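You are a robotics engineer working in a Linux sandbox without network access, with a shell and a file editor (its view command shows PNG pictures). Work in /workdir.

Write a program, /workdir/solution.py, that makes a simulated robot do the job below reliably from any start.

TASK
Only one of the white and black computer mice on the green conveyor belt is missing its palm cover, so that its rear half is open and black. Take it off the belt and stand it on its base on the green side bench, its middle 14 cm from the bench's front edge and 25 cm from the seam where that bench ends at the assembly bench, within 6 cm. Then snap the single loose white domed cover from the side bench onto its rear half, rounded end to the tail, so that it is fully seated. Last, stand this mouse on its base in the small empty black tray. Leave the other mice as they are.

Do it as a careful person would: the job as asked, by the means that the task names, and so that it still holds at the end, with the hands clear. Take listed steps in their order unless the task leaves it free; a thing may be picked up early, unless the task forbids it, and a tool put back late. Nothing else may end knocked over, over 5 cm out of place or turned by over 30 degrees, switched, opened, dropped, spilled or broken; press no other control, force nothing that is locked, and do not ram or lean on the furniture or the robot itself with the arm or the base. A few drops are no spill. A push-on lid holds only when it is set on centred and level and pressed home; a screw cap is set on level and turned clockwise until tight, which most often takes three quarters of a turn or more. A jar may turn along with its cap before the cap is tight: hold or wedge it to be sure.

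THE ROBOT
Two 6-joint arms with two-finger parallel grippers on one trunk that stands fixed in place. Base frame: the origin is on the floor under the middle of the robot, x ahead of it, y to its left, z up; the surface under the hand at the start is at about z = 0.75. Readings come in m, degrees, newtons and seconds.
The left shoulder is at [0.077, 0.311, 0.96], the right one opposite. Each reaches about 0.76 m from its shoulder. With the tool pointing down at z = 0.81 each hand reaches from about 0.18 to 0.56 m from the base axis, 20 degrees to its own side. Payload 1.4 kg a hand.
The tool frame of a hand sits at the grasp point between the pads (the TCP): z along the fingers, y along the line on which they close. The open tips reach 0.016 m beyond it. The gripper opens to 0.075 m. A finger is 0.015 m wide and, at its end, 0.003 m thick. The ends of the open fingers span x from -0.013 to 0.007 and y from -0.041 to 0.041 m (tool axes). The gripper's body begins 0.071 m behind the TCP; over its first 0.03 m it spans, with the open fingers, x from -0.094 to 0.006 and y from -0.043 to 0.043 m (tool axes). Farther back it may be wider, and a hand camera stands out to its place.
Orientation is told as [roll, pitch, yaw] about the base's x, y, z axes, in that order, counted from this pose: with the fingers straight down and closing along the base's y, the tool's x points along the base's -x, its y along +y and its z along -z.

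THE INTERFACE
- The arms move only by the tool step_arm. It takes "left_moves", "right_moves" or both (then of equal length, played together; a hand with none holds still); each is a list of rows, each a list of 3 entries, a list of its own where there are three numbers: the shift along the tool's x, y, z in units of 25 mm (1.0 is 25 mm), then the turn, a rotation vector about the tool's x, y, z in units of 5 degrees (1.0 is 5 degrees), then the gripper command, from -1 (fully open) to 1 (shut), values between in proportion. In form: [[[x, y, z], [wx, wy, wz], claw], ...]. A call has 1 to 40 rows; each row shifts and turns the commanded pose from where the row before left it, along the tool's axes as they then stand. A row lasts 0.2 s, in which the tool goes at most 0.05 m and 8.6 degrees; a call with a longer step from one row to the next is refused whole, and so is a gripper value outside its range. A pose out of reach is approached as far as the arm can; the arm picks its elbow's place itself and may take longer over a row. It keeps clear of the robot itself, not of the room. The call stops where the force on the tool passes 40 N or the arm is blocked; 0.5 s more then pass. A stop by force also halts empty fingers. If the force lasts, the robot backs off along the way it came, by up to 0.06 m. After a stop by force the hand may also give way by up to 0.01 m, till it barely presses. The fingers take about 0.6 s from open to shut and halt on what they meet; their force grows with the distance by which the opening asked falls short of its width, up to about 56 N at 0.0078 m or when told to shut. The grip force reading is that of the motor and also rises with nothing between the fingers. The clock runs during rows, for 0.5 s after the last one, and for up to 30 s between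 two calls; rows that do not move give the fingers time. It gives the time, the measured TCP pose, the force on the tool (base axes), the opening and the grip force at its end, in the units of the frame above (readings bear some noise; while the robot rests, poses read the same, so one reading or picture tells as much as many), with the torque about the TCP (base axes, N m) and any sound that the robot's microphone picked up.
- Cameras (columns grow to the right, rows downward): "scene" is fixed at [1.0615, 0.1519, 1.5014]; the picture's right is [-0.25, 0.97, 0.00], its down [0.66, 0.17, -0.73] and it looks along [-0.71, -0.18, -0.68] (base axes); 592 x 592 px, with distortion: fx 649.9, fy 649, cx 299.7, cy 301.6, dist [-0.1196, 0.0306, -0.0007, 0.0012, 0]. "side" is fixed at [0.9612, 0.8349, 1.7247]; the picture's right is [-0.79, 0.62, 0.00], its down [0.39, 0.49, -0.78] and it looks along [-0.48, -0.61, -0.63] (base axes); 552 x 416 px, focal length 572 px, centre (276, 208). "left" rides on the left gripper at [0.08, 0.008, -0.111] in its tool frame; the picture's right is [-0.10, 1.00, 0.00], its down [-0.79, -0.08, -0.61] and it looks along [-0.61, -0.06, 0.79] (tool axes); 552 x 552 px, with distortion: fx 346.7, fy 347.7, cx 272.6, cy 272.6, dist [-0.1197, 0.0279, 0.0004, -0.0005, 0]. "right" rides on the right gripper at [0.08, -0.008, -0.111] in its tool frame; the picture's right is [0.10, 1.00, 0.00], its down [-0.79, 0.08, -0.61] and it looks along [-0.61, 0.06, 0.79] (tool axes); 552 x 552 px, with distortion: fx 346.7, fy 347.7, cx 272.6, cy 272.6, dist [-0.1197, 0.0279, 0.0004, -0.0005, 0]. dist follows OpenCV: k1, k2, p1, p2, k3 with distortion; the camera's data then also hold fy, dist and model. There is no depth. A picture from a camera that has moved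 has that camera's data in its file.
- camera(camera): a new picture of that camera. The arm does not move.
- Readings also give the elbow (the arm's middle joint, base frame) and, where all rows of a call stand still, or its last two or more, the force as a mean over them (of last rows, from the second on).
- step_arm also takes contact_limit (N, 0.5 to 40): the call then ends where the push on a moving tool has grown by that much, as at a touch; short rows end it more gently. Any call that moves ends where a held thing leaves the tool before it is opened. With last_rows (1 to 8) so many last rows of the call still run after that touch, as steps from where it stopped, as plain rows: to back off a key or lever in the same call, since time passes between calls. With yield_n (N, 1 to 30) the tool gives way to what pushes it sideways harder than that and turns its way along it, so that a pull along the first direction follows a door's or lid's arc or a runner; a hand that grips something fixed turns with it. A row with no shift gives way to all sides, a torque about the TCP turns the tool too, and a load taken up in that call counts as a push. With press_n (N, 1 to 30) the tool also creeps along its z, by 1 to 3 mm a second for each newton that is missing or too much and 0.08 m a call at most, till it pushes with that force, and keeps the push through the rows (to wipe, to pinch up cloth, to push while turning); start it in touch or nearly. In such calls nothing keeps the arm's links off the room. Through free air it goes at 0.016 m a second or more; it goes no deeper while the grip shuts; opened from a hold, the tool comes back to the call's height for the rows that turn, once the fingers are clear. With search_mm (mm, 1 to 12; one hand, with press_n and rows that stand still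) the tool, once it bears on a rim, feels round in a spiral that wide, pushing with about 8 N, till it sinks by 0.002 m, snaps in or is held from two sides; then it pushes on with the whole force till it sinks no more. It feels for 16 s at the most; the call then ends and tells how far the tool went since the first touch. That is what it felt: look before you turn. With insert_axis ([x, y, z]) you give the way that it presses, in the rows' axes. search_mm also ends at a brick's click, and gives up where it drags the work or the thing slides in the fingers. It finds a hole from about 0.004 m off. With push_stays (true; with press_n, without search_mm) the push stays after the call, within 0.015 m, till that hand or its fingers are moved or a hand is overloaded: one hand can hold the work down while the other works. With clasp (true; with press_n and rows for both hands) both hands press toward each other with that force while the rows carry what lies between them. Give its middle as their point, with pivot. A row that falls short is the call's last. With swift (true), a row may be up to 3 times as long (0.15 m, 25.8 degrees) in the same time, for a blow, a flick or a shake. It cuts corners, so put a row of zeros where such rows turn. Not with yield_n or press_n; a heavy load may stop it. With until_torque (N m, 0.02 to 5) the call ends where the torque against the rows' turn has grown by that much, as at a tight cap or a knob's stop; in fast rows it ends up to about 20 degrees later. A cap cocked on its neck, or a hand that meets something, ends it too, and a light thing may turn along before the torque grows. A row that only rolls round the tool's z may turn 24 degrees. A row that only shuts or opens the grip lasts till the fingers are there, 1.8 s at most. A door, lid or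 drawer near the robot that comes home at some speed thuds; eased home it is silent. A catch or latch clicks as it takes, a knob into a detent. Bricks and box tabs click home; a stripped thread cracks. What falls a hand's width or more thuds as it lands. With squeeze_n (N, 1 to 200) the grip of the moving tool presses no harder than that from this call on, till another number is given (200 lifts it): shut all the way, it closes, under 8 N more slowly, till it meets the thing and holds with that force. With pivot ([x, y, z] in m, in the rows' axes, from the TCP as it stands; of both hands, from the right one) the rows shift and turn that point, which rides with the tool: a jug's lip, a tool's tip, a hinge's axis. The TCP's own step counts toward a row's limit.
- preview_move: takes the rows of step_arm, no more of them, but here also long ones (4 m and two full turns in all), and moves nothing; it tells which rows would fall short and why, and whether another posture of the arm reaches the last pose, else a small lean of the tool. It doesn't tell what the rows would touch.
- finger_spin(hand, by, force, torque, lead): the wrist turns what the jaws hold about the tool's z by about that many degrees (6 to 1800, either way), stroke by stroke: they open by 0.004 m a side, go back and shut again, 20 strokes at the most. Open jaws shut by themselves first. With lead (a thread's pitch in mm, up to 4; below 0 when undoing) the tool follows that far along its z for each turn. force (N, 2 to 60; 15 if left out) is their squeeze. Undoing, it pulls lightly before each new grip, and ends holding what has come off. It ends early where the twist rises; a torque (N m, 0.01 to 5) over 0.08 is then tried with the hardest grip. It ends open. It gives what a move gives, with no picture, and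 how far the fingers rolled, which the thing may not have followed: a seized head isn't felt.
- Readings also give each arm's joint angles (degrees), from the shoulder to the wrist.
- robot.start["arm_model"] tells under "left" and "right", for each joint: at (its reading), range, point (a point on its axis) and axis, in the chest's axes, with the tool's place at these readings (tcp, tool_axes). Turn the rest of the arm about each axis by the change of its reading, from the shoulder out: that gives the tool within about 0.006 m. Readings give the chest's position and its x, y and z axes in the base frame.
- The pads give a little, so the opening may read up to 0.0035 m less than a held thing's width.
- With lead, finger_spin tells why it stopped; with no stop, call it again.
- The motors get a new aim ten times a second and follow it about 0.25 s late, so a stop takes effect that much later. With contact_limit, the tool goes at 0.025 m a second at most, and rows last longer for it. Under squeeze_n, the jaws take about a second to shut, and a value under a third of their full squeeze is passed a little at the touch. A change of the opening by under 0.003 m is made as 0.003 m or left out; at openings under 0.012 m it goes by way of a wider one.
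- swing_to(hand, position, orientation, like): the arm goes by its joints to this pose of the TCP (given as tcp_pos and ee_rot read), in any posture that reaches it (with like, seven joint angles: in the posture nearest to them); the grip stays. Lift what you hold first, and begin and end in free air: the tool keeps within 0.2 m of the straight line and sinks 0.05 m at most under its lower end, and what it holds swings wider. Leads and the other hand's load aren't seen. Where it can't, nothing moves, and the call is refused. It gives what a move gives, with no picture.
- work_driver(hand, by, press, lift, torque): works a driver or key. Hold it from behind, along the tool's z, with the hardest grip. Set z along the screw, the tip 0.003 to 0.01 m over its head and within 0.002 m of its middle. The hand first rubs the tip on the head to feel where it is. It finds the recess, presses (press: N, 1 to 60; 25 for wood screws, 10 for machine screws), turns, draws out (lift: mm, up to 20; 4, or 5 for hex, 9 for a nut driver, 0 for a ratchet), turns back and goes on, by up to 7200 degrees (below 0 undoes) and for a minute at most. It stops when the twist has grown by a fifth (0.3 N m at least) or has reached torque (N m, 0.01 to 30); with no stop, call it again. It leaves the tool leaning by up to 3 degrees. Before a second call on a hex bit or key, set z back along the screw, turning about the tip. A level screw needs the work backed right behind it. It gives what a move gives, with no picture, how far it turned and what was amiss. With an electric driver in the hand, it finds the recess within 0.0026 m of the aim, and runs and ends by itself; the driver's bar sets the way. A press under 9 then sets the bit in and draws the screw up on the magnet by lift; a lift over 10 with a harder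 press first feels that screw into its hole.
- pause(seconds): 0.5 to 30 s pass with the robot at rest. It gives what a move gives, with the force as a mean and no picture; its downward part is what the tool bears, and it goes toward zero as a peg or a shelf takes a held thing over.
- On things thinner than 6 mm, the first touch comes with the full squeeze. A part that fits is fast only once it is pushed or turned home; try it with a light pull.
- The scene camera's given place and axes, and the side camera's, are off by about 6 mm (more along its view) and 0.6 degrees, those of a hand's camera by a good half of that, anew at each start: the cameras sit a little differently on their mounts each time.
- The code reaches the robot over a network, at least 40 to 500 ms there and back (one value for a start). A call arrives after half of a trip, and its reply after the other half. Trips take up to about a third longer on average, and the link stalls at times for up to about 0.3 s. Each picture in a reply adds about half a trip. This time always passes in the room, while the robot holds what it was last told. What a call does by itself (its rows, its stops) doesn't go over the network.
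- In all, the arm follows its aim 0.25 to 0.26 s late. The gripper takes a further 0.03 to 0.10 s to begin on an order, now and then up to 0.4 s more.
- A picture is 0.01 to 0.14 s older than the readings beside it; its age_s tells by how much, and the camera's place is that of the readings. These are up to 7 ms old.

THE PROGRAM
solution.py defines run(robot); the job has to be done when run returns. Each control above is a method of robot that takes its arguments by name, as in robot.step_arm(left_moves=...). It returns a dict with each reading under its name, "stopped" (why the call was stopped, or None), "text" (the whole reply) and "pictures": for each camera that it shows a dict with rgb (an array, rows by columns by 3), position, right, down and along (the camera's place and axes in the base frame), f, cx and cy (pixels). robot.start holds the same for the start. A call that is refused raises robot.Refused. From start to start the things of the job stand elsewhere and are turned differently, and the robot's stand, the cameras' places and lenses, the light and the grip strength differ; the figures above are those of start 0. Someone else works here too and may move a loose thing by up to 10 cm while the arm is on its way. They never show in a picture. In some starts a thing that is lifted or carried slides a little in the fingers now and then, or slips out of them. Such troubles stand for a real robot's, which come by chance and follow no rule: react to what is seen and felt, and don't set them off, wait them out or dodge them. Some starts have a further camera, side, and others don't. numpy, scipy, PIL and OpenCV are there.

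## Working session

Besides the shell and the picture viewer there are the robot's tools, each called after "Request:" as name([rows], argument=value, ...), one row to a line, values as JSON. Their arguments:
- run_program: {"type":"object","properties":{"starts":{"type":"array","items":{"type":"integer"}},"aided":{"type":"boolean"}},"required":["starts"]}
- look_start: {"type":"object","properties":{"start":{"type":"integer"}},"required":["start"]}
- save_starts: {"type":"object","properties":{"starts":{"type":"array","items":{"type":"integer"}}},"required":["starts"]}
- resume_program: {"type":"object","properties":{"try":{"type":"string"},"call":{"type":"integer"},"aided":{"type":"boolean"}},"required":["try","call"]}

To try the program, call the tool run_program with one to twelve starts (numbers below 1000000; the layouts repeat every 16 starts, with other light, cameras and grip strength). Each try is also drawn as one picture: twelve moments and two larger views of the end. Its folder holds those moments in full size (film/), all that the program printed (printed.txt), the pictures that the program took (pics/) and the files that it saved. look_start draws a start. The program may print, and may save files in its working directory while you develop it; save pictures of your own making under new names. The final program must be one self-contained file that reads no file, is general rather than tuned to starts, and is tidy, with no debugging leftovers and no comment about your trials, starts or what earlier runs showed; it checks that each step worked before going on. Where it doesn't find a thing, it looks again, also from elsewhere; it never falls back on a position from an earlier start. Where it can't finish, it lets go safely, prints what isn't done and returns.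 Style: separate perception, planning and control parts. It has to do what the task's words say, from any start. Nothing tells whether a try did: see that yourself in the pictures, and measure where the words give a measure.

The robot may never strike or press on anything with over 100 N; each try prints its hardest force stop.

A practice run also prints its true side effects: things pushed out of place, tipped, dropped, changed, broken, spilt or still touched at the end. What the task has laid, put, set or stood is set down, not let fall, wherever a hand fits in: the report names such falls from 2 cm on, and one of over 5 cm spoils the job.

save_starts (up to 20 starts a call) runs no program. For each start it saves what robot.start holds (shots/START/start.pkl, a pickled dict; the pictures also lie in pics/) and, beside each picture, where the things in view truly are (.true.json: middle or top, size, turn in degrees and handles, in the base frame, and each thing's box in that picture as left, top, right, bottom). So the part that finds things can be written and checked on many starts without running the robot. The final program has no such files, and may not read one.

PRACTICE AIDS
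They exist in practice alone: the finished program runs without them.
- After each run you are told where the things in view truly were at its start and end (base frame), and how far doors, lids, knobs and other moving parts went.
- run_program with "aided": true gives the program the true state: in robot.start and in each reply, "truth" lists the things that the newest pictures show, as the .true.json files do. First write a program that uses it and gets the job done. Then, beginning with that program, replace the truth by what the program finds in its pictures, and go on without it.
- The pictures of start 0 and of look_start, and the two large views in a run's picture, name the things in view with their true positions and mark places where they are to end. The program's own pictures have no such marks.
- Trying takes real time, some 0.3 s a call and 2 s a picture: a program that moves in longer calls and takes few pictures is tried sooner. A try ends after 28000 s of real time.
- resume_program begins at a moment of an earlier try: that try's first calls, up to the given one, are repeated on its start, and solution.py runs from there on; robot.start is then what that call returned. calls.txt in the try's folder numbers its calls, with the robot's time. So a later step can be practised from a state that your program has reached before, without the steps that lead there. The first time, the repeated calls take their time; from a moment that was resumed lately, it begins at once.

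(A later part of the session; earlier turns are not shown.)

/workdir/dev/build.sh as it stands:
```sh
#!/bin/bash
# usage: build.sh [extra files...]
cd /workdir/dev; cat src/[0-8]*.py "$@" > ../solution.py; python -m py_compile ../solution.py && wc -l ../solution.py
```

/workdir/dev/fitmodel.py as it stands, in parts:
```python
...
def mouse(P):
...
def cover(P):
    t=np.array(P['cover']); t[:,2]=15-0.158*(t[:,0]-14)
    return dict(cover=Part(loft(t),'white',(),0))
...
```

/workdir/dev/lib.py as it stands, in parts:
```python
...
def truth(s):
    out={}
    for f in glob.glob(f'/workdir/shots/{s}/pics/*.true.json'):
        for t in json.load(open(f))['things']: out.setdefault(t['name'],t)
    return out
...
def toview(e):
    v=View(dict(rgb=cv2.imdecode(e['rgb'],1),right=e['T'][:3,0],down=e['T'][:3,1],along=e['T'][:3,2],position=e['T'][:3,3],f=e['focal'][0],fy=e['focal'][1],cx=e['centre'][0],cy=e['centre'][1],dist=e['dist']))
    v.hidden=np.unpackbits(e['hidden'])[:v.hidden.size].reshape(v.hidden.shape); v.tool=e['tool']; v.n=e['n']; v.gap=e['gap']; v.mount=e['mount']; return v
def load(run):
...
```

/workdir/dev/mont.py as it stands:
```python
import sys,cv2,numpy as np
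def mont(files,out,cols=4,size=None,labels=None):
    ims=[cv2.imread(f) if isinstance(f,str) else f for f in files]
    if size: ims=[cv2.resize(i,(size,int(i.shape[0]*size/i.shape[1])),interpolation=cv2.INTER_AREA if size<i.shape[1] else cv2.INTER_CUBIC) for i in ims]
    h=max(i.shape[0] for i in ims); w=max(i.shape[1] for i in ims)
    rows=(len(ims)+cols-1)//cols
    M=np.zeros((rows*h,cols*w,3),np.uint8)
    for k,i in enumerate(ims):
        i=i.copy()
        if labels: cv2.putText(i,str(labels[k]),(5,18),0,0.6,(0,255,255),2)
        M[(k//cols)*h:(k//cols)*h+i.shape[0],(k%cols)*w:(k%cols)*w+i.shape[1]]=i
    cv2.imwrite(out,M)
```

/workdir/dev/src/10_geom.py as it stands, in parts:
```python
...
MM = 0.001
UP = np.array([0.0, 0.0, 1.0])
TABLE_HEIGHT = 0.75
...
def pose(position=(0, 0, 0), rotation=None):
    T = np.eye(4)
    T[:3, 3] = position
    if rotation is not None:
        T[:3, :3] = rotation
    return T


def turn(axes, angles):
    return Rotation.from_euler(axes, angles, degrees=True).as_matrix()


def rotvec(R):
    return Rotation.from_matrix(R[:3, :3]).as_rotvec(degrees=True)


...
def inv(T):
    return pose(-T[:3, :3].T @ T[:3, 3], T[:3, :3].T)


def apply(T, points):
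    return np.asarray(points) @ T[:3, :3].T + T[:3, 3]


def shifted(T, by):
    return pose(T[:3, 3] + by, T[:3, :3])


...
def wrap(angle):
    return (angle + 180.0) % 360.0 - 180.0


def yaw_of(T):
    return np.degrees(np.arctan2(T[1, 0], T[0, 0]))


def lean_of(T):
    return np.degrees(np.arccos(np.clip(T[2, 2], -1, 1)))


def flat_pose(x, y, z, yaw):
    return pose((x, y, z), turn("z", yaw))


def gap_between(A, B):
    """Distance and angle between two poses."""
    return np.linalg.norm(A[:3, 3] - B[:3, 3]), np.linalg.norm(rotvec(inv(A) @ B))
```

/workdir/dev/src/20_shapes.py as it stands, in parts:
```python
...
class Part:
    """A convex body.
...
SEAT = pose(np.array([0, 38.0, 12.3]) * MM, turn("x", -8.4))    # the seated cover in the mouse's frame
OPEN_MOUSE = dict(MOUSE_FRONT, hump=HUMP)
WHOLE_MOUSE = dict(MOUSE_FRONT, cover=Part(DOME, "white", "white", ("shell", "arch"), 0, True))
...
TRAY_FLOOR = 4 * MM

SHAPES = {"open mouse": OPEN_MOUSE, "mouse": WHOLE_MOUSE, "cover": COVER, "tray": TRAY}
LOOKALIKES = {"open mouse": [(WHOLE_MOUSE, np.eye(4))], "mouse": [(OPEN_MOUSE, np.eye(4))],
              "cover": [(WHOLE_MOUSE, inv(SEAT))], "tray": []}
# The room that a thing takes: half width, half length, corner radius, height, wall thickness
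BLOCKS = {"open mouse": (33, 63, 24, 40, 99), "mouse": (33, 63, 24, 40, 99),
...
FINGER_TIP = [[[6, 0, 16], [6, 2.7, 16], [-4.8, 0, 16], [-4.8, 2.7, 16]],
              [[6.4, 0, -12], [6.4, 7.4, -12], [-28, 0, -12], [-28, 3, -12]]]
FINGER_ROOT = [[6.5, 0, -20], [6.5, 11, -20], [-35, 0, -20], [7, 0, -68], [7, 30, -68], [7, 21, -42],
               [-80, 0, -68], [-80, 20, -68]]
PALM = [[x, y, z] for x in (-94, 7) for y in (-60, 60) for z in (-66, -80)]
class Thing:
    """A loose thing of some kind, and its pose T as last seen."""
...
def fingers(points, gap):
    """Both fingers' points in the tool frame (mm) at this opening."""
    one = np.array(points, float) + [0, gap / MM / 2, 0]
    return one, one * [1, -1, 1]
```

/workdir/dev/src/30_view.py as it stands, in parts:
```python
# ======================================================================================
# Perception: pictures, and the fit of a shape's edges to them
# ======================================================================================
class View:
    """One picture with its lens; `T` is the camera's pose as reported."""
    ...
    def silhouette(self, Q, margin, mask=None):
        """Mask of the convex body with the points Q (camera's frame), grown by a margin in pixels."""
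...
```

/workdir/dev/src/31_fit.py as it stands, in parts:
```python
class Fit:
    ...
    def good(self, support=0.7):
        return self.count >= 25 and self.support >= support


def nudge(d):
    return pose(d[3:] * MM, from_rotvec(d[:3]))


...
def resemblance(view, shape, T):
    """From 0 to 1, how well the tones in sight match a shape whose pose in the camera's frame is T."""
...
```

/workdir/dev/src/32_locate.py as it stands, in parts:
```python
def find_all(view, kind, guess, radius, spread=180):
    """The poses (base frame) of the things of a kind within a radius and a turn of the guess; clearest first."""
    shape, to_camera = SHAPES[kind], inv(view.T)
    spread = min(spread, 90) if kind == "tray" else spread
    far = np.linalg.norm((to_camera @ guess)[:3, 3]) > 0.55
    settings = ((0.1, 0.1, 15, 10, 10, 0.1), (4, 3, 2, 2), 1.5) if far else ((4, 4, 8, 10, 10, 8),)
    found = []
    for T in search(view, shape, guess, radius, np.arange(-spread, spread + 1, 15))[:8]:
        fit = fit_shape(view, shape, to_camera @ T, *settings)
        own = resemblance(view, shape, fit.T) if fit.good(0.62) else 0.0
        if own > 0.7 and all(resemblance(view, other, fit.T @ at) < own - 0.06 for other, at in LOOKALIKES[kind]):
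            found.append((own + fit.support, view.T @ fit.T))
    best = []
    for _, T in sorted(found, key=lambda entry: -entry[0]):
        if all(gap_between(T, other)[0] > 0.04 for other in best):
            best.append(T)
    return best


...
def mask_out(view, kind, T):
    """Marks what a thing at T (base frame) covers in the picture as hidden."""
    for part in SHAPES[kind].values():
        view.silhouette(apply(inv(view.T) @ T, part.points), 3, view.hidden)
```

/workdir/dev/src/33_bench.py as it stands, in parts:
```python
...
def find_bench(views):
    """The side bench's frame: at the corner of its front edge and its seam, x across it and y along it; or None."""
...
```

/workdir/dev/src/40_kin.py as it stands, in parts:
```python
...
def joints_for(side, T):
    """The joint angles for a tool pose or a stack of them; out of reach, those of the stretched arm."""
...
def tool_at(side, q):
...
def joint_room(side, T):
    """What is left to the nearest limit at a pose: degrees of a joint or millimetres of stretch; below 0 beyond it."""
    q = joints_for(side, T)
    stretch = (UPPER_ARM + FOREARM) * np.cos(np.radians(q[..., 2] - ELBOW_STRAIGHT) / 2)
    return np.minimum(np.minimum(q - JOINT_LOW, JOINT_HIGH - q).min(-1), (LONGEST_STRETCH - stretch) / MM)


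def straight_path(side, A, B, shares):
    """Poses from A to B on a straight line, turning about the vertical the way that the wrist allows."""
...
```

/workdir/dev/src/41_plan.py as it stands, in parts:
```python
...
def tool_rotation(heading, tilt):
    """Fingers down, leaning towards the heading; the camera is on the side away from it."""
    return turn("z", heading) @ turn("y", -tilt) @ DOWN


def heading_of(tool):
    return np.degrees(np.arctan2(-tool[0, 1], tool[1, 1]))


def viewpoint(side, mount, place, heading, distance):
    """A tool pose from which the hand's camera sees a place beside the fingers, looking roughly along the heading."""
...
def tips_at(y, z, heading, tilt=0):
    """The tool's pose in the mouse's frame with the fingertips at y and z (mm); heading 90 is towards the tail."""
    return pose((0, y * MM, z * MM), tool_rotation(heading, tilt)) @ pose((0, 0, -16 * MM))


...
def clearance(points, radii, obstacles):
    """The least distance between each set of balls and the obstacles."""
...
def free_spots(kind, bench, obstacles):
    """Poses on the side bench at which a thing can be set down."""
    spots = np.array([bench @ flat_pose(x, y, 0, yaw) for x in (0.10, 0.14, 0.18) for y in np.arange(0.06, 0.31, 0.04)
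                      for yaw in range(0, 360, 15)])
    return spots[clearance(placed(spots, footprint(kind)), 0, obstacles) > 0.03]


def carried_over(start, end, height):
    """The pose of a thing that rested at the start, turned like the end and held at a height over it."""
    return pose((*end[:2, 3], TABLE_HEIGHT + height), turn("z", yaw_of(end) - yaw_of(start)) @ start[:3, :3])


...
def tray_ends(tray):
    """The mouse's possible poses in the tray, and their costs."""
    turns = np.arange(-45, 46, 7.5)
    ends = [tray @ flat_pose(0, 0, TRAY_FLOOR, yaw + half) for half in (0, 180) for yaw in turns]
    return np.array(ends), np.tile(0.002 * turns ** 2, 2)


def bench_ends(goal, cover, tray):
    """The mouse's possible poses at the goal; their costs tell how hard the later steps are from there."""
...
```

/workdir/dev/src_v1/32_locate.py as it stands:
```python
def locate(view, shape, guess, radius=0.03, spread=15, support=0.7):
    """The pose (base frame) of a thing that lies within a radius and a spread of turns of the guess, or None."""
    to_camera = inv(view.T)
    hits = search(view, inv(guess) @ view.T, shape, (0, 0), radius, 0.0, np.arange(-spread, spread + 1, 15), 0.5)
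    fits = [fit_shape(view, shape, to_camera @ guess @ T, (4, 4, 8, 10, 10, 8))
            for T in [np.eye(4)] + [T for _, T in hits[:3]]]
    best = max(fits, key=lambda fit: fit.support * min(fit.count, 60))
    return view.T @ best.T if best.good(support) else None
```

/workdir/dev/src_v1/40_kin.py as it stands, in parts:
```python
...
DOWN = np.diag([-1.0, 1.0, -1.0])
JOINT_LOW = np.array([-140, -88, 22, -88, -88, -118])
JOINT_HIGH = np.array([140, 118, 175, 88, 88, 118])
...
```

```bash
cd /workdir/dev; cat > src/60_arm.py <<'E'


# ======================================================================================
# Control: one arm with its gripper and camera
# ======================================================================================

JOINT_FRICTION = np.array([0.16, 0.68, 0.3, 0.17, 0.3, 0.24])    # how far each joint trails its aim, in degrees
JOINT_STIFFNESS = np.array([1.4, 1.4, 1.4, 0.7, 0.17, 0.17])     # N m for each degree
FULL_GAP = 0.075
FREE_HEIGHT = TABLE_HEIGHT + 0.085                               # an empty hand passes over the loose things here
PARKED = {"left": pose((0.28, 0.48, 0.95), tool_rotation(20, 0)),
          "right": pose((0.28, -0.46, 0.95), tool_rotation(-20, 0))}


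class Trouble(Exception):
    """A step did not work."""


class Arm:
    """Poses are in the base frame as this arm reports it; its camera measures things in that same frame."""

    def __init__(self, robot, side):
        self.robot, self.side = robot, side
        self.claw = -1.0
        self.sag = self.empty_sag = np.zeros(6)     # what the joints' aims need on top of the angles wanted
        self.load = self.held = None                # the thing in the fingers, and its pose in the tool frame
        self.read(robot.start)
        self.aim = self.T
        self.given_mount = inv(self.T) @ View(robot.start["pictures"][side]).T
        self.mount, self.mount_fits = self.given_mount, []

    def read(self, reply):
        self.T = pose(reply[self.side + "_tcp_pos"], turn("xyz", reply[self.side + "_ee_rot"]) @ DOWN)
        self.gap = reply[self.side + "_finger_gap"]
        self.text = reply["text"]

    def send(self, aims, **options):
        """Plays a list of commanded poses; tells whether it got to their end."""
        for first in range(0, len(aims), 40):
            rows, last = [], self.aim
            for aim in aims[first:first + 40]:
                step, last = inv(last) @ aim, aim
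                rows.append([(step[:3, 3] / 0.025).tolist(), (rotvec(step) / 5).tolist(), self.claw])
            try:
                reply = self.robot.step_arm(**{self.side + "_moves": rows}, **options)
            except self.robot.Refused as refusal:
                raise Trouble("a move was refused (%s)" % refusal)
            self.read(reply)
            if reply["stopped"] or "out of reach" in self.text:
                self.aim = self.T
                return False
            self.aim = last
        return True

    def aims_for(self, target, speed):
        """Commanded poses that take the tool straight to the target, each joint led by its friction."""
        distance, angle = gap_between(self.T, target)
        sweep = abs(joints_for(self.side, target) - joints_for(self.side, self.T))
        count = int(np.ceil(max(distance / (0.2 * speed), max(angle, sweep[0] + sweep[5]) / 5.0))) + 1
        steps = np.minimum(1.0, np.minimum(np.arange(count) + 1, np.arange(count, 0, -1)) / 2)
        q, lead, aims = joints_for(self.side, self.T), np.zeros(6), []
        for T in straight_path(self.side, self.T, target, np.cumsum(steps) / steps.sum()):
            before, q = q, np.clip(joints_for(self.side, T), JOINT_LOW, JOINT_HIGH)
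            lead = np.clip(lead + (q - before) / 0.08, -1, 1)
            aims.append(tool_at(self.side, q + self.sag + lead * JOINT_FRICTION))
        return aims + aims[-1:], lead

    def move(self, target, speed=0.12, within=4 * MM):
        """Goes to a pose through free air, or as near as the joints allow, and corrects until it is there."""
        q = np.clip(joints_for(self.side, target), JOINT_LOW, JOINT_HIGH)
        target = tool_at(self.side, q)
        for _ in range(5):
            aims, lead = self.aims_for(target, speed)
            if not self.send(aims):
                raise Trouble("the %s arm was stopped" % self.side)
            self.sag = self.sag + 0.3 * np.clip((q - joints_for(self.side, self.T)) * abs(lead), -0.8, 0.8)
            distance, angle = gap_between(self.T, target)
            if distance < within and angle < 0.4 + 300 * within:
                return

    def rise(self, height):
        if self.T[2, 3] < height - 0.01:
            self.move(shifted(self.T, (height - self.T[2, 3]) * UP), 0.08, 0.01)

    def travel(self, target):
        """Takes the empty hand to a pose, over the things on the table."""
        if np.linalg.norm(target[:2, 3] - self.T[:2, 3]) > 0.02 or gap_between(self.T, target)[1] > 12:
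            self.rise(FREE_HEIGHT)
            self.move(shifted(target, max(FREE_HEIGHT - target[2, 3], 0) * UP), 0.18, 0.012)
        self.move(target, 0.1, 0.006)

    def park(self):
        if gap_between(self.T, PARKED[self.side])[0] > 0.03:
            self.rise(FREE_HEIGHT + 0.05)
            self.move(PARKED[self.side], 0.2, 0.02)

    def lower(self, depth):
        """Goes down in small steps until the tool no longer follows; tells whether it touched."""
        start = self.T
        for reached in np.arange(4 * MM, depth, 4 * MM):
            aims, _ = self.aims_for(shifted(start, -reached * UP), 0.02)
            if not self.send(aims[-2:]):
                raise Trouble("the %s arm was stopped" % self.side)
            if reached - (start[2, 3] - self.T[2, 3]) > 5 * MM:
                return True
        return False

    def push(self, tool, point, force):
        """Lets a point (tool frame) bear with a force vector on what it meets when the tool is at this pose."""
        q = joints_for(self.side, tool)
        lever = [(apply(tool_at(self.side, q + 0.01 * e), point) - apply(tool, point)) / np.radians(0.01) for e in np.eye(6)]
        aim = tool_at(self.side, q + self.sag + np.array(lever) @ force / JOINT_STIFFNESS)
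        self.send(straight_path(self.side, self.aim, aim, [*np.arange(1, 9) / 8, 1, 1]))

    def ease_off(self, by):
        """Takes a push back, and lifts the tool a little."""
        self.send(straight_path(self.side, self.aim, shifted(self.T, by * UP), np.arange(1, 9) / 8))

    def shut(self, squeeze):
        self.claw, self.empty_sag = 1.0, self.sag
        self.send([self.aim] * 6, squeeze_n=squeeze)

    def open(self):
        self.send([self.T])
        self.claw, self.sag, self.load = -1.0, self.empty_sag, None
        self.send([self.aim] * 6)

    def look(self):
        """A picture of the hand's camera, with the hand itself masked."""
        view = View(self.robot.camera(camera=self.side)["pictures"][self.side])
        tool = view.T @ inv(self.given_mount)
        if self.claw < 0 and len(self.mount_fits) < 5:
            self.calibrate(view)
        view.T = tool @ self.mount
        tips, roots = fingers(np.reshape(FINGER_TIP, (-1, 3)), self.gap), fingers(FINGER_ROOT, self.gap)
        for body in [np.r_[tip, root[:3]] for tip, root in zip(tips, roots)] + list(roots) + [np.array(PALM)]:
            view.silhouette(apply(inv(self.mount), body * MM), 3, view.hidden)
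        return view

    def calibrate(self, view):
        """Finds how the camera really sits from the open fingertips in its picture."""
        shape = {str(k): Part(tip, "dark", open_end=-1) for k, tip in enumerate(fingers(FINGER_TIP, self.gap))}
        guess = inv(self.given_mount)
        fit = fit_shape(view, shape, guess, (0.3, 0.3, 0.3, 4, 4, 4), (16, 12, 9, 6, 4, 3, 2, 2), 2.0)
        if fit.good(0.75):
            self.mount_fits.append(np.r_[rotvec(inv(guess) @ fit.T), (inv(guess) @ fit.T)[:3, 3] / MM])
            self.mount = inv(guess @ nudge(np.median(self.mount_fits, 0)))
E
cat > src/70_job.py <<'E'


# ======================================================================================
# The job
# ======================================================================================

GOAL_ON_BENCH = pose((0.14, 0.25, 0))       # from the front edge, and from the seam
SQUEEZE = {"open mouse": 22, "mouse": 22, "cover": 12}
PRESSES = ((39, 28), (42, 34), (36, 34), (39, 38))      # where along the mouse (mm), and how hard (N)
WORK_AREA = flat_pose(0.45, 0.0, TABLE_HEIGHT, 0)
LOOKOUTS = (("right", 0.36, -0.12), ("left", 0.6, 0.2), ("left", 0.36, 0.1), ("right", 0.34, -0.35),
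            ("right", 0.6, -0.02), ("left", 0.62, 0.38))


class Job:
    """What is known of the room, and the steps of the work."""

    def __init__(self, robot):
        self.robot = robot
        self.arms = {side: Arm(robot, side) for side in SIDES}
        self.bench = None
        self.mouse, self.cover, self.tray = Thing("open mouse"), Thing("cover"), Thing("tray")
        self.other_mice = []
        self.on_bench = self.laid = self.snapped = self.in_tray = False

    # ---------------------------------------------------------------- looking

    def use(self, side):
        for arm in self.arms.values():
            if arm.side != side:
                arm.park()
        return self.arms.get(side)

    def overviews(self):
        """Pictures of the work area: of the fixed cameras, and then of the hands from several places."""
        self.use(None)
        for name in ("scene", "side"):
            if name in self.robot.start["pictures"]:
                yield View(self.robot.camera(camera=name)["pictures"][name])
        for side, x, y in LOOKOUTS:
            arm = self.use(side)
            arm.travel(viewpoint(side, arm.mount, np.array([x, y, TABLE_HEIGHT]), 0, 0.42))
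            yield arm.look()

    def loose_things(self):
        return [self.mouse, self.tray] + [self.cover] * (not self.laid)

    def obstacles(self, thing):
        return [other for other in self.loose_things() + self.other_mice if other is not thing]

    def belongs(self, thing, T):
        """Whether a thing seen at T can be this one, and not one like it elsewhere."""
        across, along, _ = apply(inv(self.bench), T[:3, 3])
        if thing.kind == "cover":
            return 0 < across < 0.32 and along > -0.12
        return across > 0 and all(gap_between(T, other.T)[0] > 0.05 for other in self.other_mice)

    def survey(self):
        """Finds the bench and the loose things, with as many pictures as it takes."""
        views = [View(picture) for picture in self.robot.start["pictures"].values()]
        missing = self.loose_things()
        for view in self.overviews():
            views.append(view)
            if self.bench is None:
                self.bench = find_bench(views)
                if self.bench is None:
                    continue
            if not self.laid and not self.other_mice:
                self.other_mice = [Thing("mouse", T) for T in find_all(view, "mouse", WORK_AREA, 0.52)]
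            for thing in list(missing):
                around = (WORK_AREA, 0.52) if thing.T is None else (level(thing.T), 0.3)
                found = [T for T in find_all(view, thing.kind, *around) if self.belongs(thing, T)]
                if found:
                    thing.T = found[0]
                    missing.remove(thing)
            if not missing:
                return
        raise Trouble("the %s is not in sight" % ("bench's seam" if self.bench is None else missing[0].kind))

    def inspect(self, arm, thing, heading):
        """Looks at a thing and its neighbours from a little way off."""
        arm.travel(viewpoint(arm.side, arm.mount, level(thing.T)[:3, 3], heading, 0.27))
        view = arm.look()
        found = [T for T in find_all(view, thing.kind, level(thing.T), 0.14) if self.belongs(thing, T)]
        if not found:
            raise Trouble("the %s is not where it was" % thing.kind)
        thing.T = found[0]
        for other in self.obstacles(thing):
            if gap_between(other.T, thing.T)[0] < 0.2:
                other.T = (find_all(view, other.kind, level(other.T), 0.045, 15) + [other.T])[0]

    def sight(self, view, thing, radius=0.03):
        """Updates the pose of a thing that should be within a radius of where it was."""
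        T = track(view, thing.kind, thing.T)
        found = find_all(view, thing.kind, thing.T, radius, 15 if radius < 0.05 else 180) if T is None else [T]
        if not found:
            raise Trouble("the %s is not where it was" % thing.kind)
        thing.T = found[0]

    def check_hold(self, arm):
        """Sees how the load lies in the fingers now; returns the picture, with the load masked."""
        view, thing = arm.look(), arm.load
        thing.T = arm.T @ arm.held
        if arm.gap < 0.045:
            raise Trouble("the %s is not in the fingers" % thing.kind)
        self.sight(view, thing)
        arm.held = inv(arm.T) @ thing.T
        mask_out(view, thing.kind, thing.T)
        return view

    # ---------------------------------------------------------------- handling

    def descend(self, arm, thing, tool, heights):
        """Brings the tool down to a pose on a thing, and looks at each height before it goes on."""
        def aim(height):
            return thing.T @ pose((0, 0, height)) @ tool

        arm.travel(aim(heights[0]))
        for height in heights:
            for _ in range(3):
                if joint_room(arm.side, aim(height)) < -2:
                    raise Trouble("the %s is out of reach" % thing.kind)
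                arm.move(aim(height), 0.05, 1.2 * MM + 0.05 * height)
                self.sight(arm.look(), thing)
                if gap_between(arm.T, aim(height))[0] < 2.5 * MM + 0.07 * height:
                    break

    def pick(self, arm, thing, grasp, height):
        """Grips a thing and lifts it."""
        self.descend(arm, thing, grasp, (HOVER, 15 * MM, 0))
        arm.shut(SQUEEZE[thing.kind])
        arm.load, arm.held = thing, inv(arm.T) @ thing.T
        self.check_hold(arm)
        rest = thing.T
        arm.move(shifted(arm.T, height * UP), 0.05)
        self.check_hold(arm)
        return rest

    def fetch(self, thing, base, ends, costs):
        """Takes a thing and carries it over the best of the ends, which are given in the frame of the base.

        Returns the arm and that end; or None, if it had to set the thing down on the way.
        """
        def plan(sides):
            return plan_carry(thing, base.T @ ends, costs, self.bench, self.obstacles(thing), sides)

        rough = plan(SIDES)
        heading = heading_of(thing.T @ rough.grasp) if rough else 0
        first = rough.side if rough else "left" if thing.T[1, 3] > 0 else "right"
        for side in sorted(SIDES, key=lambda side: side != first):
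            arm = self.use(side)
            self.inspect(arm, thing, heading)
            carry = plan([side])
            if carry:
                break
        else:
            raise Trouble("no hand can take the %s" % thing.kind)
        rest = self.pick(arm, thing, carry.grasp, carry.height)
        arm.move(carried_over(rest, carry.end, carry.height) @ inv(arm.held), 0.1)
        if carry.relay:
            self.set_down(arm)
            return None
        return arm, inv(base.T) @ carry.end

    def let_go(self, arm):
        """Opens the fingers, lifts them clear, and sees where the thing stands."""
        thing = arm.load
        thing.T = arm.T @ arm.held
        arm.open()
        arm.move(shifted(arm.T, HOVER * UP), 0.06)
        return arm.look()

    def set_down(self, arm):
        thing = arm.load
        self.check_hold(arm)
        if not arm.lower(0.08):
            raise Trouble("there is nothing under the %s" % thing.kind)
        self.sight(self.let_go(arm), thing)

    def put_aside(self, arm):
        """Sets the load down on the nearest free spot of the side bench."""
        thing = arm.load
        thing.T = arm.T @ arm.held
        spots = free_spots(thing.kind, self.bench, self.obstacles(thing))
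        tools = np.array([carried_over(thing.T, spot, CARRY_HEIGHTS[-1]) for spot in spots]) @ inv(arm.held)
        tools = tools[joint_room(arm.side, tools) > 5]
        if len(tools):
            nearest = min(tools, key=lambda T: np.dot(gap_between(arm.T, T), (1, 0.002)))
            arm.rise(nearest[2, 3] + 0.005)
            arm.move(nearest, 0.08)
        arm.lower(0.08)
        self.let_go(arm)

    def recover(self):
        """Leaves both hands empty, open and clear of the things."""
        for arm in self.arms.values():
            if arm.load is not None and arm.gap > 0.045:
                try:
                    self.put_aside(arm)
                except Trouble as trouble:
                    print("While setting down:", trouble)
            if arm.claw > 0:
                arm.open()
            arm.rise(FREE_HEIGHT)

    # ---------------------------------------------------------------- the steps

    def goal(self):
        return self.bench @ GOAL_ON_BENCH

    def mouse_at_goal(self):
        return np.linalg.norm((self.mouse.T - self.goal())[:2, 3]) < 0.025 and lean_of(self.mouse.T) < 15

    def stand_on_bench(self):
        ends, costs = bench_ends(self.goal(), self.cover.T, self.tray.T)
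        fetched = self.fetch(self.mouse, Thing("floor", np.eye(4)), ends, costs)
        if fetched:
            self.set_down(fetched[0])
            self.on_bench = self.mouse_at_goal()

    def cover_error(self, view):
        """Sees cover and mouse in one picture; returns the cover's pose relative to its seat."""
        self.sight(view, self.cover)
        mask_out(view, "cover", self.cover.T)
        self.sight(view, self.mouse)
        return inv(self.mouse.T @ SEAT) @ self.cover.T

    def lay_cover(self):
        fetched = self.fetch(self.cover, self.mouse, np.array([SEAT]), np.zeros(1))
        if not fetched:
            return
        arm = fetched[0]

        def over_seat(height):
            return self.mouse.T @ pose((0, 1.5 * MM, height)) @ SEAT @ inv(arm.held)

        self.sight(self.check_hold(arm), self.mouse, 0.14)
        for height in np.array([40, 24, 12, 6, 3]) * MM:
            for _ in range(3):
                arm.move(over_seat(height), 0.04, 1 * MM + 0.04 * height)
                self.sight(self.check_hold(arm), self.mouse)
                if np.linalg.norm((inv(self.mouse.T) @ (over_seat(height) - arm.T))[:2, 3]) < 1.3 * MM + 0.1 * height:
                    break
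        arm.push(over_seat(0), arm.held[:3, 3], -2.5 * self.mouse.T[:3, 2])
        error = self.cover_error(self.let_go(arm))
        print("laid", six(error))
        self.laid, self.mouse.kind = True, "mouse"
        self.presser = arm

    def press_cover(self):
        arm = self.presser
        arm.shut(30)
        for y, force in PRESSES:
            tool = tips_at(y, np.interp(y, [33, 47], [39.6, 33.8]), 90)
            self.descend(arm, self.mouse, tool, (15 * MM, 4 * MM))
            arm.push(self.mouse.T @ tool, (0, 0, 16 * MM), -force * self.mouse.T[:3, 2])
            self.snapped = "snap" in arm.text
            arm.ease_off(12 * MM)
            if self.snapped:
                break
        arm.move(shifted(arm.T, 10 * MM * UP), 0.05)
        arm.open()
        view = arm.look()
        self.sight(view, self.mouse)
        self.cover.T, self.mouse.kind = self.mouse.T @ SEAT, "open mouse"
        error = self.cover_error(view)
        self.mouse.kind = "mouse"
        print("pressed", six(error))

    def stand_in_tray(self):
        fetched = self.fetch(self.mouse, self.tray, *tray_ends(np.eye(4)))
        if not fetched:
            return
        arm, end = fetched
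        height = CARRY_HEIGHTS[1]
        back = -0.05 * turn("z", heading_of(arm.T))[:, 0]
        arm.move(shifted(arm.T, back), 0.08)
        self.sight(self.check_hold(arm), self.tray, 0.14)
        for _ in range(3):
            arm.move(self.tray.T @ pose((0, 0, height - TRAY_FLOOR)) @ end @ inv(arm.held), 0.06, 2 * MM)
            self.sight(self.check_hold(arm), self.tray)
            if np.linalg.norm((inv(self.tray.T) @ self.mouse.T)[:2, 3]) < 4 * MM:
                break
        self.set_down(arm)
        arm.travel(viewpoint(arm.side, arm.mount, self.tray.T[:3, 3], heading_of(arm.T), 0.27))
        view = arm.look()
        self.sight(view, self.mouse)
        self.sight(view, self.tray)
        print("in tray", six(inv(self.tray.T) @ self.mouse.T))
        self.in_tray = True

    def steps_left(self):
        steps = ((self.on_bench, self.stand_on_bench, "standing the mouse on the side bench"),
                 (self.laid, self.lay_cover, "laying the cover on the mouse"),
                 (self.snapped, self.press_cover, "snapping the cover home"),
                 (self.in_tray, self.stand_in_tray, "standing the mouse in the tray"))
        return [(step, words) for done, step, words in steps if not done]


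def run(robot):
    job, surveyed = Job(robot), False
    for _ in range(8):
        if not job.steps_left():
            break
        try:
            if not surveyed:
                job.survey()
                surveyed = True
            job.steps_left()[0][0]()
        except Trouble as trouble:
            print("Trying again:", trouble)
            surveyed = False
            job.recover()
    job.use(None)
    left = [words for _, words in job.steps_left()]
    print("Not done: " + "; ".join(left) if left else "Done.")
E
cat >> src/10_geom.py <<'E'
E
python - <<'E'
p='/workdir/dev/src/10_geom.py'; s=open(p).read()
s=s.replace('''def gap_between''','''def level(T):
    """The pose of a thing that stands on the table at the place and with the turn of T."""
    return flat_pose(T[0, 3], T[1, 3], TABLE_HEIGHT, yaw_of(T))


def gap_between''')
open(p,'w').write(s)
E
cat > tail.py <<'E'


# ---------------- development only ----------------
import pickle, os, time, traceback
np.set_printoptions(precision=1, suppress=True, linewidth=200)
LOG = []
SPY = None
class Spy:
    def __init__(self, robot):
        self._r = robot; self.start = robot.start; self.Refused = robot.Refused; self.n = 0; self.truth = {}; self.t = 0
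    def __getattr__(self, name):
        f = getattr(self._r, name)
        def g(**kw):
            r = f(**kw); self.n += 1; self.t = r.get('t', self.t)
            for t in r.get('truth') or []: self.truth[t['name']] = t
            e = {k: v for k, v in r.items() if k not in ('pictures', 'truth')}
            extra = [l[:220] for l in r.get('text', '').split('\n') if l and not l.startswith(('left_', 'right_', 'chest', 't:', 'left joints', 'right joints', 'stops so far'))]
            if extra and name != 'camera': print('   !', self.n, name, extra)
            LOG.append(dict(kind='call', n=self.n, name=name, kw=kw, reply=e, truth=r.get('truth')))
            return r
        return g
def _logview(v, side):
    v.n = SPY.n
    LOG.append(dict(kind='view', n=v.n, side=side, rgb=cv2.imencode('.png', v.rgb.astype(np.uint8))[1], T=v.T, focal=v.focal, centre=v.centre, dist=v.dist, hidden=np.packbits(v.hidden)))
_look = Arm.look
def look(self):
    v = _look(self); _logview(v, self.side); LOG[-1].update(gap=self.gap, mount=self.mount, tool=self.T)
    return v
Arm.look = look
_fit = fit_shape
def fit_shape(view, shape, T0, *a, **k):
    f = _fit(view, shape, T0, *a, **k)
    name = [n for n, s in globals().items() if s is shape and n.isupper()]
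    if name:
        if not hasattr(view, 'n'): _logview(view, 'fixed')
        LOG.append(dict(kind='fit', n=view.n, shape=name[0], T0=T0, T=f.T, support=f.support, count=f.count))
    return f
def six(T): return np.r_[T[:3, 3] / MM, rotvec(T)].round(1)
def where(T): return '(%d %d %d h%d l%d)' % (*(T[:3, 3] / MM), wrap(yaw_of(T) + 90), lean_of(T))
_track = track
def track(view, kind, guess, *a, **k):
    T = _track(view, kind, guess, *a, **k); fs = [e for e in LOG[-2:] if e['kind'] == 'fit']
    LOG.append(dict(kind='track', n=view.n, what=kind, guess=guess, T=T, hidden=np.packbits(view.hidden)))
    print('      .', view.n, kind, ['%.2f/%d' % (e['support'], e['count']) for e in fs], None if T is None else six(inv(guess) @ T))
    return T
_find_all = find_all
def find_all(view, kind, guess, radius, *a, **k):
    t0 = time.process_time(); F = _find_all(view, kind, guess, radius, *a, **k)
    LOG.append(dict(kind='find', n=SPY.n, what=kind, guess=guess, radius=radius, found=F, hidden=np.packbits(view.hidden)))
    print('    ?', SPY.n, kind, radius, [where(T) for T in F], '%.1fs' % (time.process_time() - t0))
    return F
_plan = plan_carry
def plan_carry(thing, *a, **k):
    p = _plan(thing, *a, **k)
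    if p:
        G = SEAT @ p.grasp if thing.kind == 'cover' else p.grasp
        print('  plan', SPY.n, thing.kind, where(thing.T), p.side, 'y%d h%d t%d' % (apply(G, [0, 0, .016])[1] / MM, heading_of(G), np.degrees(np.arccos(min(1, -G[2, 2]))).round()), '->', where(p.end), 'z%d' % (p.height / MM), 'RELAY' * p.relay, 'room %d' % joint_room(p.side, thing.T @ p.grasp))
    else: print('  plan', SPY.n, thing.kind, where(thing.T), None)
    return p
def _wrap(name):
    f = getattr(Job, name)
    def g(self, *a, **k):
        print('#', SPY.n, 't=%d' % SPY.t, name)
        try: return f(self, *a, **k)
        except Trouble as e:
            if name != 'recover': print('   TROUBLE', SPY.n, e, [x.name for x in traceback.extract_tb(e.__traceback__)[1:]])
            raise
    setattr(Job, name, g)
for _n in ('survey', 'stand_on_bench', 'lay_cover', 'press_cover', 'stand_in_tray', 'recover'): _wrap(_n)
_run = run
def run(robot):
    global SPY
    import contextlib
    SPY = Spy(robot)
    with open('out.txt', 'w', buffering=1) as f, contextlib.redirect_stdout(f):
        try: _run(SPY)
        except Exception: traceback.print_exc(file=f)
        print('end', SPY.n, 't=%d' % SPY.t)
    pickle.dump(LOG, open('log.pkl', 'wb'))
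    print(''.join(l for l in open('out.txt') if l.startswith(('Trying', 'Done', 'Not done', 'Traceback', 'end')))[:400])
E
python - <<'E'
p='/workdir/dev/lib.py'; s=open(p).read()
s=s.replace("v.tool=e['tool']; v.n=e['n']; v.gap=e['gap']; v.mount=e['mount']; return v","v.tool=e.get('tool'); v.n=e['n']; v.gap=e.get('gap'); v.mount=e.get('mount'); return v")
open(p,'w').write(s)
E
./build.sh tail.py
```

```text
1356 ../solution.py
```

Request:
run_program(starts=[1])

```text
start 1: the program ran to its end; ended at 7 s after 3 calls; force stops 0; side effects: none; picture: runs/015_start1/film.png
truly, at the start (base frame, m): loose-covered mouse middle [0.527, 0.21, 0.772], turned -153.0 degrees; side bench top [0.29, 0.13, 0.75], turned -90.0 degrees; black tray top [0.233, -0.307, 0.754], turned 3.0 degrees; bag of light guides middle [0.305, 0.55, 0.798], turned -90.0 degrees; frosted light guide middle [0.465, -0.165, 0.757], turned -81.0 degrees; frosted light guide middle [0.48, -0.188, 0.759], turned 0.0 degrees; frosted light guide middle [0.495, -0.189, 0.758], turned -134.0 degrees; frosted light guide middle [0.505, -0.214, 0.77], turned -180.0 degrees; frosted light guide middle [0.498, -0.201, 0.76], turned -110.0 degrees; frosted light guide middle [0.493, -0.175, 0.752], turned -157.0 degrees; white palm cover middle [0.29, -0.02, 0.762], turned -90.0 degrees; frosted light guide middle [0.506, -0.218, 0.761], turned -111.0 degrees; frosted light guide middle [0.52, -0.202, 0.767], turned 52.0 degrees; frosted light guide middle [0.512, -0.224, 0.754], turned -131.0 degrees; frosted light guide middle [0.52, -0.225, 0.762], turned -8.0 degrees; frosted light guide middle [0.55, -0.192, 0.766], turned -148.0 degrees
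truly, at the end (base frame, m): loose-covered mouse middle [0.527, 0.21, 0.772], turned -153.0 degrees; side bench top [0.29, 0.13, 0.75], turned -90.0 degrees; black tray top [0.233, -0.307, 0.754], turned 3.0 degrees; bag of light guides middle [0.305, 0.55, 0.798], turned -90.0 degrees; black parts tray middle [0.233, -0.307, 0.76], turned 3.0 degrees; right mouse button middle [0.524, 0.368, 0.78], turned to -0.0 degrees (shut 0.0, open 1.0); scroll wheel middle [0.516, 0.35, 0.777], turned to -0.0 degrees (shut 0.0, open 360.0); left mouse button middle [0.524, 0.332, 0.78], turned to -0.0 degrees (shut 0.0, open 1.0); yellow speed button middle [0.541, 0.35, 0.787], slid to -0.0 (shut 0.0, open 0.001); left mouse button middle [0.504, 0.689, 0.78], turned to -0.0 degrees (shut 0.0, open 1.0); yellow thumb button middle [0.514, 0.673, 0.775], slid to -0.0 (shut 0.0, open 0.001); finished mouse middle [0.551, 0.35, 0.772], turned -90.0 degrees; yellow thumb button middle [0.538, 0.319, 0.775], slid to -0.0 (shut 0.0, open 0.001); frosted light guide middle [0.561, 0.35, 0.781], turned -90.0 degrees; scroll wheel middle [0.5, 0.709, 0.777], turned to -0.0 degrees (shut 0.0, open 360.0); yellow speed button middle [0.524, 0.703, 0.787], slid to -0.0 (shut 0.0, open 0.001)
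truly, parts that move: right mouse button turns from 0 (shut) to 1 (open) degrees: -0 at the start, -0 to -0 on the way, -0 at the end; scroll wheel turns from 0 (shut) to 360 (open) degrees: -0 at the start, -0 to -0 on the way, -0 at the end; left mouse button turns from 0 (shut) to 1 (open) degrees: -0 at the start, -0 to -0 on the way, -0 at the end; yellow speed button slides from 0 (shut) to 1 (open) mm: -0 at the start, -0 to -0 on the way, -0 at the end; left mouse button turns from 0 (shut) to 1 (open) degrees: -0 at the start, -0 to -0 on the way, -0 at the end; yellow thumb button slides from 0 (shut) to 1 (open) mm: -0 at the start, -0 to -0 on the way, -0 at the end; scroll wheel turns from 0 (shut) to 360 (open) degrees: -0 at the start, -0 to -0 on the way, -0 at the end
Traceback (most recent call last):
end 3 t=6
```

```bash
cd /workdir; cat runs/015_start1/out.txt; wc -l dev/src/*
```

```text
# 0 t=0 survey
    ? 3 mouse 0.52 ['(549 343 750 h0 l0)', '(537 30 750 h-15 l0)'] 7.5s
    ? 3 open mouse 0.52 ['(527 205 750 h-62 l0)'] 6.0s
    ? 3 tray 0.52 ['(234 -313 749 h92 l0)'] 3.4s
    ? 3 cover 0.52 ['(294 -26 749 h0 l0)', '(567 21 750 h-13 l0)', '(581 348 750 h-1 l0)'] 3.6s
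# 3 t=6 stand_on_bench
Traceback (most recent call last):
  File "solution.py", line 1352, in run
    try: _run(SPY)
         ~~~~^^^^^
  File "solution.py", line 1269, in run
    job.steps_left()[0][0]()
    ~~~~~~~~~~~~~~~~~~~~~~^^
  File "solution.py", line 1340, in g
    try: return f(self, *a, **k)
                ~^^^^^^^^^^^^^^^
  File "solution.py", line 1176, in stand_on_bench
    fetched = self.fetch(self.mouse, Thing("floor", np.eye(4)), ends, costs)
  File "solution.py", line 1107, in fetch
    rough = plan(SIDES)
  File "solution.py", line 1105, in plan
    return plan_carry(thing, base.T @ ends, costs, self.bench, self.obstacles(thing), sides)
  File "solution.py", line 1333, in plan_carry
    print('  plan', SPY.n, thing.kind, where(thing.T), p.side, 'y%d h%d t%d' % (apply(G, [0, 0, .016])[1] / MM, heading_of(G), np.degrees(np.arccos(min(1, -G[2, 2]))).round()), '->', where(p.end), 'z%d' % (p.height / MM), 'RELAY' * p.relay, 'room %d' % joint_room(p.side, thing.T @ p.grasp))
                                                                                                                                                                                                                              ~~~~~~~~^~~~~~~~~
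TypeError: can't multiply sequence by non-int of type 'numpy.bool'
end 3 t=6
   79 dev/src/10_geom.py
  116 dev/src/20_shapes.py
  130 dev/src/30_view.py
  156 dev/src/31_fit.py
   34 dev/src/32_locate.py
   53 dev/src/33_bench.py
   60 dev/src/40_kin.py
  185 dev/src/41_plan.py
  147 dev/src/60_arm.py
  316 dev/src/70_job.py
 1276 total
```

```bash
cd /workdir/dev; cat > ed.py <<'E'
def sub(p, *pairs):
    p='/workdir/dev/'+(p if p.startswith('tail') else 'src/'+p); s=open(p).read()
    for a,b in pairs:
        assert s.count(a)>=1,(p,a); s=s.replace(a,b)
    open(p,'w').write(s)
E
python - <<'E'
from ed import sub
sub('tail.py',("'RELAY' * p.relay","'RELAY' * int(p.relay)"))
sub('20_shapes.py',('''LOOKALIKES = {"open mouse": [(WHOLE_MOUSE, np.eye(4))], "mouse": [(OPEN_MOUSE, np.eye(4))],
              "cover": [(WHOLE_MOUSE, inv(SEAT))], "tray": []}
''','''LOOKALIKE = {"open mouse": WHOLE_MOUSE, "mouse": OPEN_MOUSE}
'''))
sub('32_locate.py',("if own > 0.7 and all(resemblance(view, other, fit.T @ at) < own - 0.06 for other, at in LOOKALIKES[kind]):","if own > 0.7 and (kind not in LOOKALIKE or resemblance(view, LOOKALIKE[kind], fit.T) < own - 0.06):"))
sub('70_job.py',('''        if thing.kind == "cover":
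            return 0 < across < 0.32 and along > -0.12
        return across > 0 and all(gap_between(T, other.T)[0] > 0.05 for other in self.other_mice)
''','''        if thing.kind == "cover" and (across > 0.33 or along < -0.12):
            return False
        return across > 0 and clearance(T[None, :3, 3], 0, self.other_mice) > 5 * MM
'''))
E
./build.sh tail.py
```

```text
1355 ../solution.py
```

Request:
run_program(starts=[1])

```text
start 1: the program ran to its end; ended at 226 s after 135 calls; force stops 0; side effects: none; picture: runs/016_start1/film.png
truly, at the start (base frame, m): loose-covered mouse middle [0.527, 0.21, 0.772], turned -153.0 degrees; side bench top [0.29, 0.13, 0.75], turned -90.0 degrees; black tray top [0.233, -0.307, 0.754], turned 3.0 degrees; bag of light guides middle [0.305, 0.55, 0.798], turned -90.0 degrees; frosted light guide middle [0.465, -0.165, 0.757], turned -81.0 degrees; frosted light guide middle [0.48, -0.188, 0.759], turned 0.0 degrees; frosted light guide middle [0.495, -0.189, 0.758], turned -134.0 degrees; frosted light guide middle [0.505, -0.214, 0.77], turned -180.0 degrees; frosted light guide middle [0.498, -0.201, 0.76], turned -110.0 degrees; frosted light guide middle [0.493, -0.175, 0.752], turned -157.0 degrees; white palm cover middle [0.29, -0.02, 0.762], turned -90.0 degrees; frosted light guide middle [0.506, -0.218, 0.761], turned -111.0 degrees; frosted light guide middle [0.52, -0.202, 0.767], turned 52.0 degrees; frosted light guide middle [0.512, -0.224, 0.754], turned -131.0 degrees; frosted light guide middle [0.52, -0.225, 0.762], turned -8.0 degrees; frosted light guide middle [0.55, -0.192, 0.766], turned -148.0 degrees
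truly, at the end (base frame, m): loose-covered mouse middle [0.233, -0.311, 0.773], turned -171.0 degrees; side bench top [0.29, 0.13, 0.75], turned -90.0 degrees; black tray top [0.233, -0.307, 0.754], turned 3.0 degrees; bag of light guides middle [0.305, 0.55, 0.798], turned -90.0 degrees; white palm cover middle [0.239, -0.349, 0.778], turned -171.0 degrees; frosted light guide middle [0.234, -0.321, 0.782], turned -171.0 degrees; yellow speed button middle [0.231, -0.301, 0.788], slid to -0.0 (shut 0.0, open 0.001); yellow thumb button middle [0.2, -0.303, 0.776], slid to -0.0 (shut 0.0, open 0.001); right mouse button middle [0.247, -0.282, 0.781], turned to -0.0 degrees (shut 0.0, open 1.0); left mouse button middle [0.211, -0.287, 0.781], turned to -0.0 degrees (shut 0.0, open 1.0); black parts tray middle [0.233, -0.307, 0.76], turned 3.0 degrees; scroll wheel middle [0.227, -0.277, 0.778], turned to 0.0 degrees (shut 0.0, open 360.0); right mouse button middle [0.524, 0.368, 0.78], turned to -0.0 degrees (shut 0.0, open 1.0); scroll wheel middle [0.516, 0.35, 0.777], turned to -0.0 degrees (shut 0.0, open 360.0); left mouse button middle [0.524, 0.332, 0.78], turned to -0.0 degrees (shut 0.0, open 1.0); yellow speed button middle [0.541, 0.35, 0.787], slid to -0.0 (shut 0.0, open 0.001)
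truly, parts that move: right mouse button turns from 0 (shut) to 1 (open) degrees: -0 at the start, -0 to -0 on the way, -0 at the end; scroll wheel turns from 0 (shut) to 360 (open) degrees: -0 at the start, -0 to -0 on the way, -0 at the end; left mouse button turns from 0 (shut) to 1 (open) degrees: -0 at the start, -0 to -0 on the way, -0 at the end; yellow speed button slides from 0 (shut) to 1 (open) mm: -0 at the start, -0 to -0 on the way, -0 at the end; left mouse button turns from 0 (shut) to 1 (open) degrees: -0 at the start, -0 to -0 on the way, -0 at the end; yellow thumb button slides from 0 (shut) to 1 (open) mm: -0 at the start, -0 to -0 on the way, -0 at the end; scroll wheel turns from 0 (shut) to 360 (open) degrees: -0 at the start, -0 to -0 on the way, -0 at the end; right mouse button turns from 0 (shut) to 1 (open) degrees: -0 at the start, -0 to -0 on the way, -0 at the end
Done.
end 135 t=226
```

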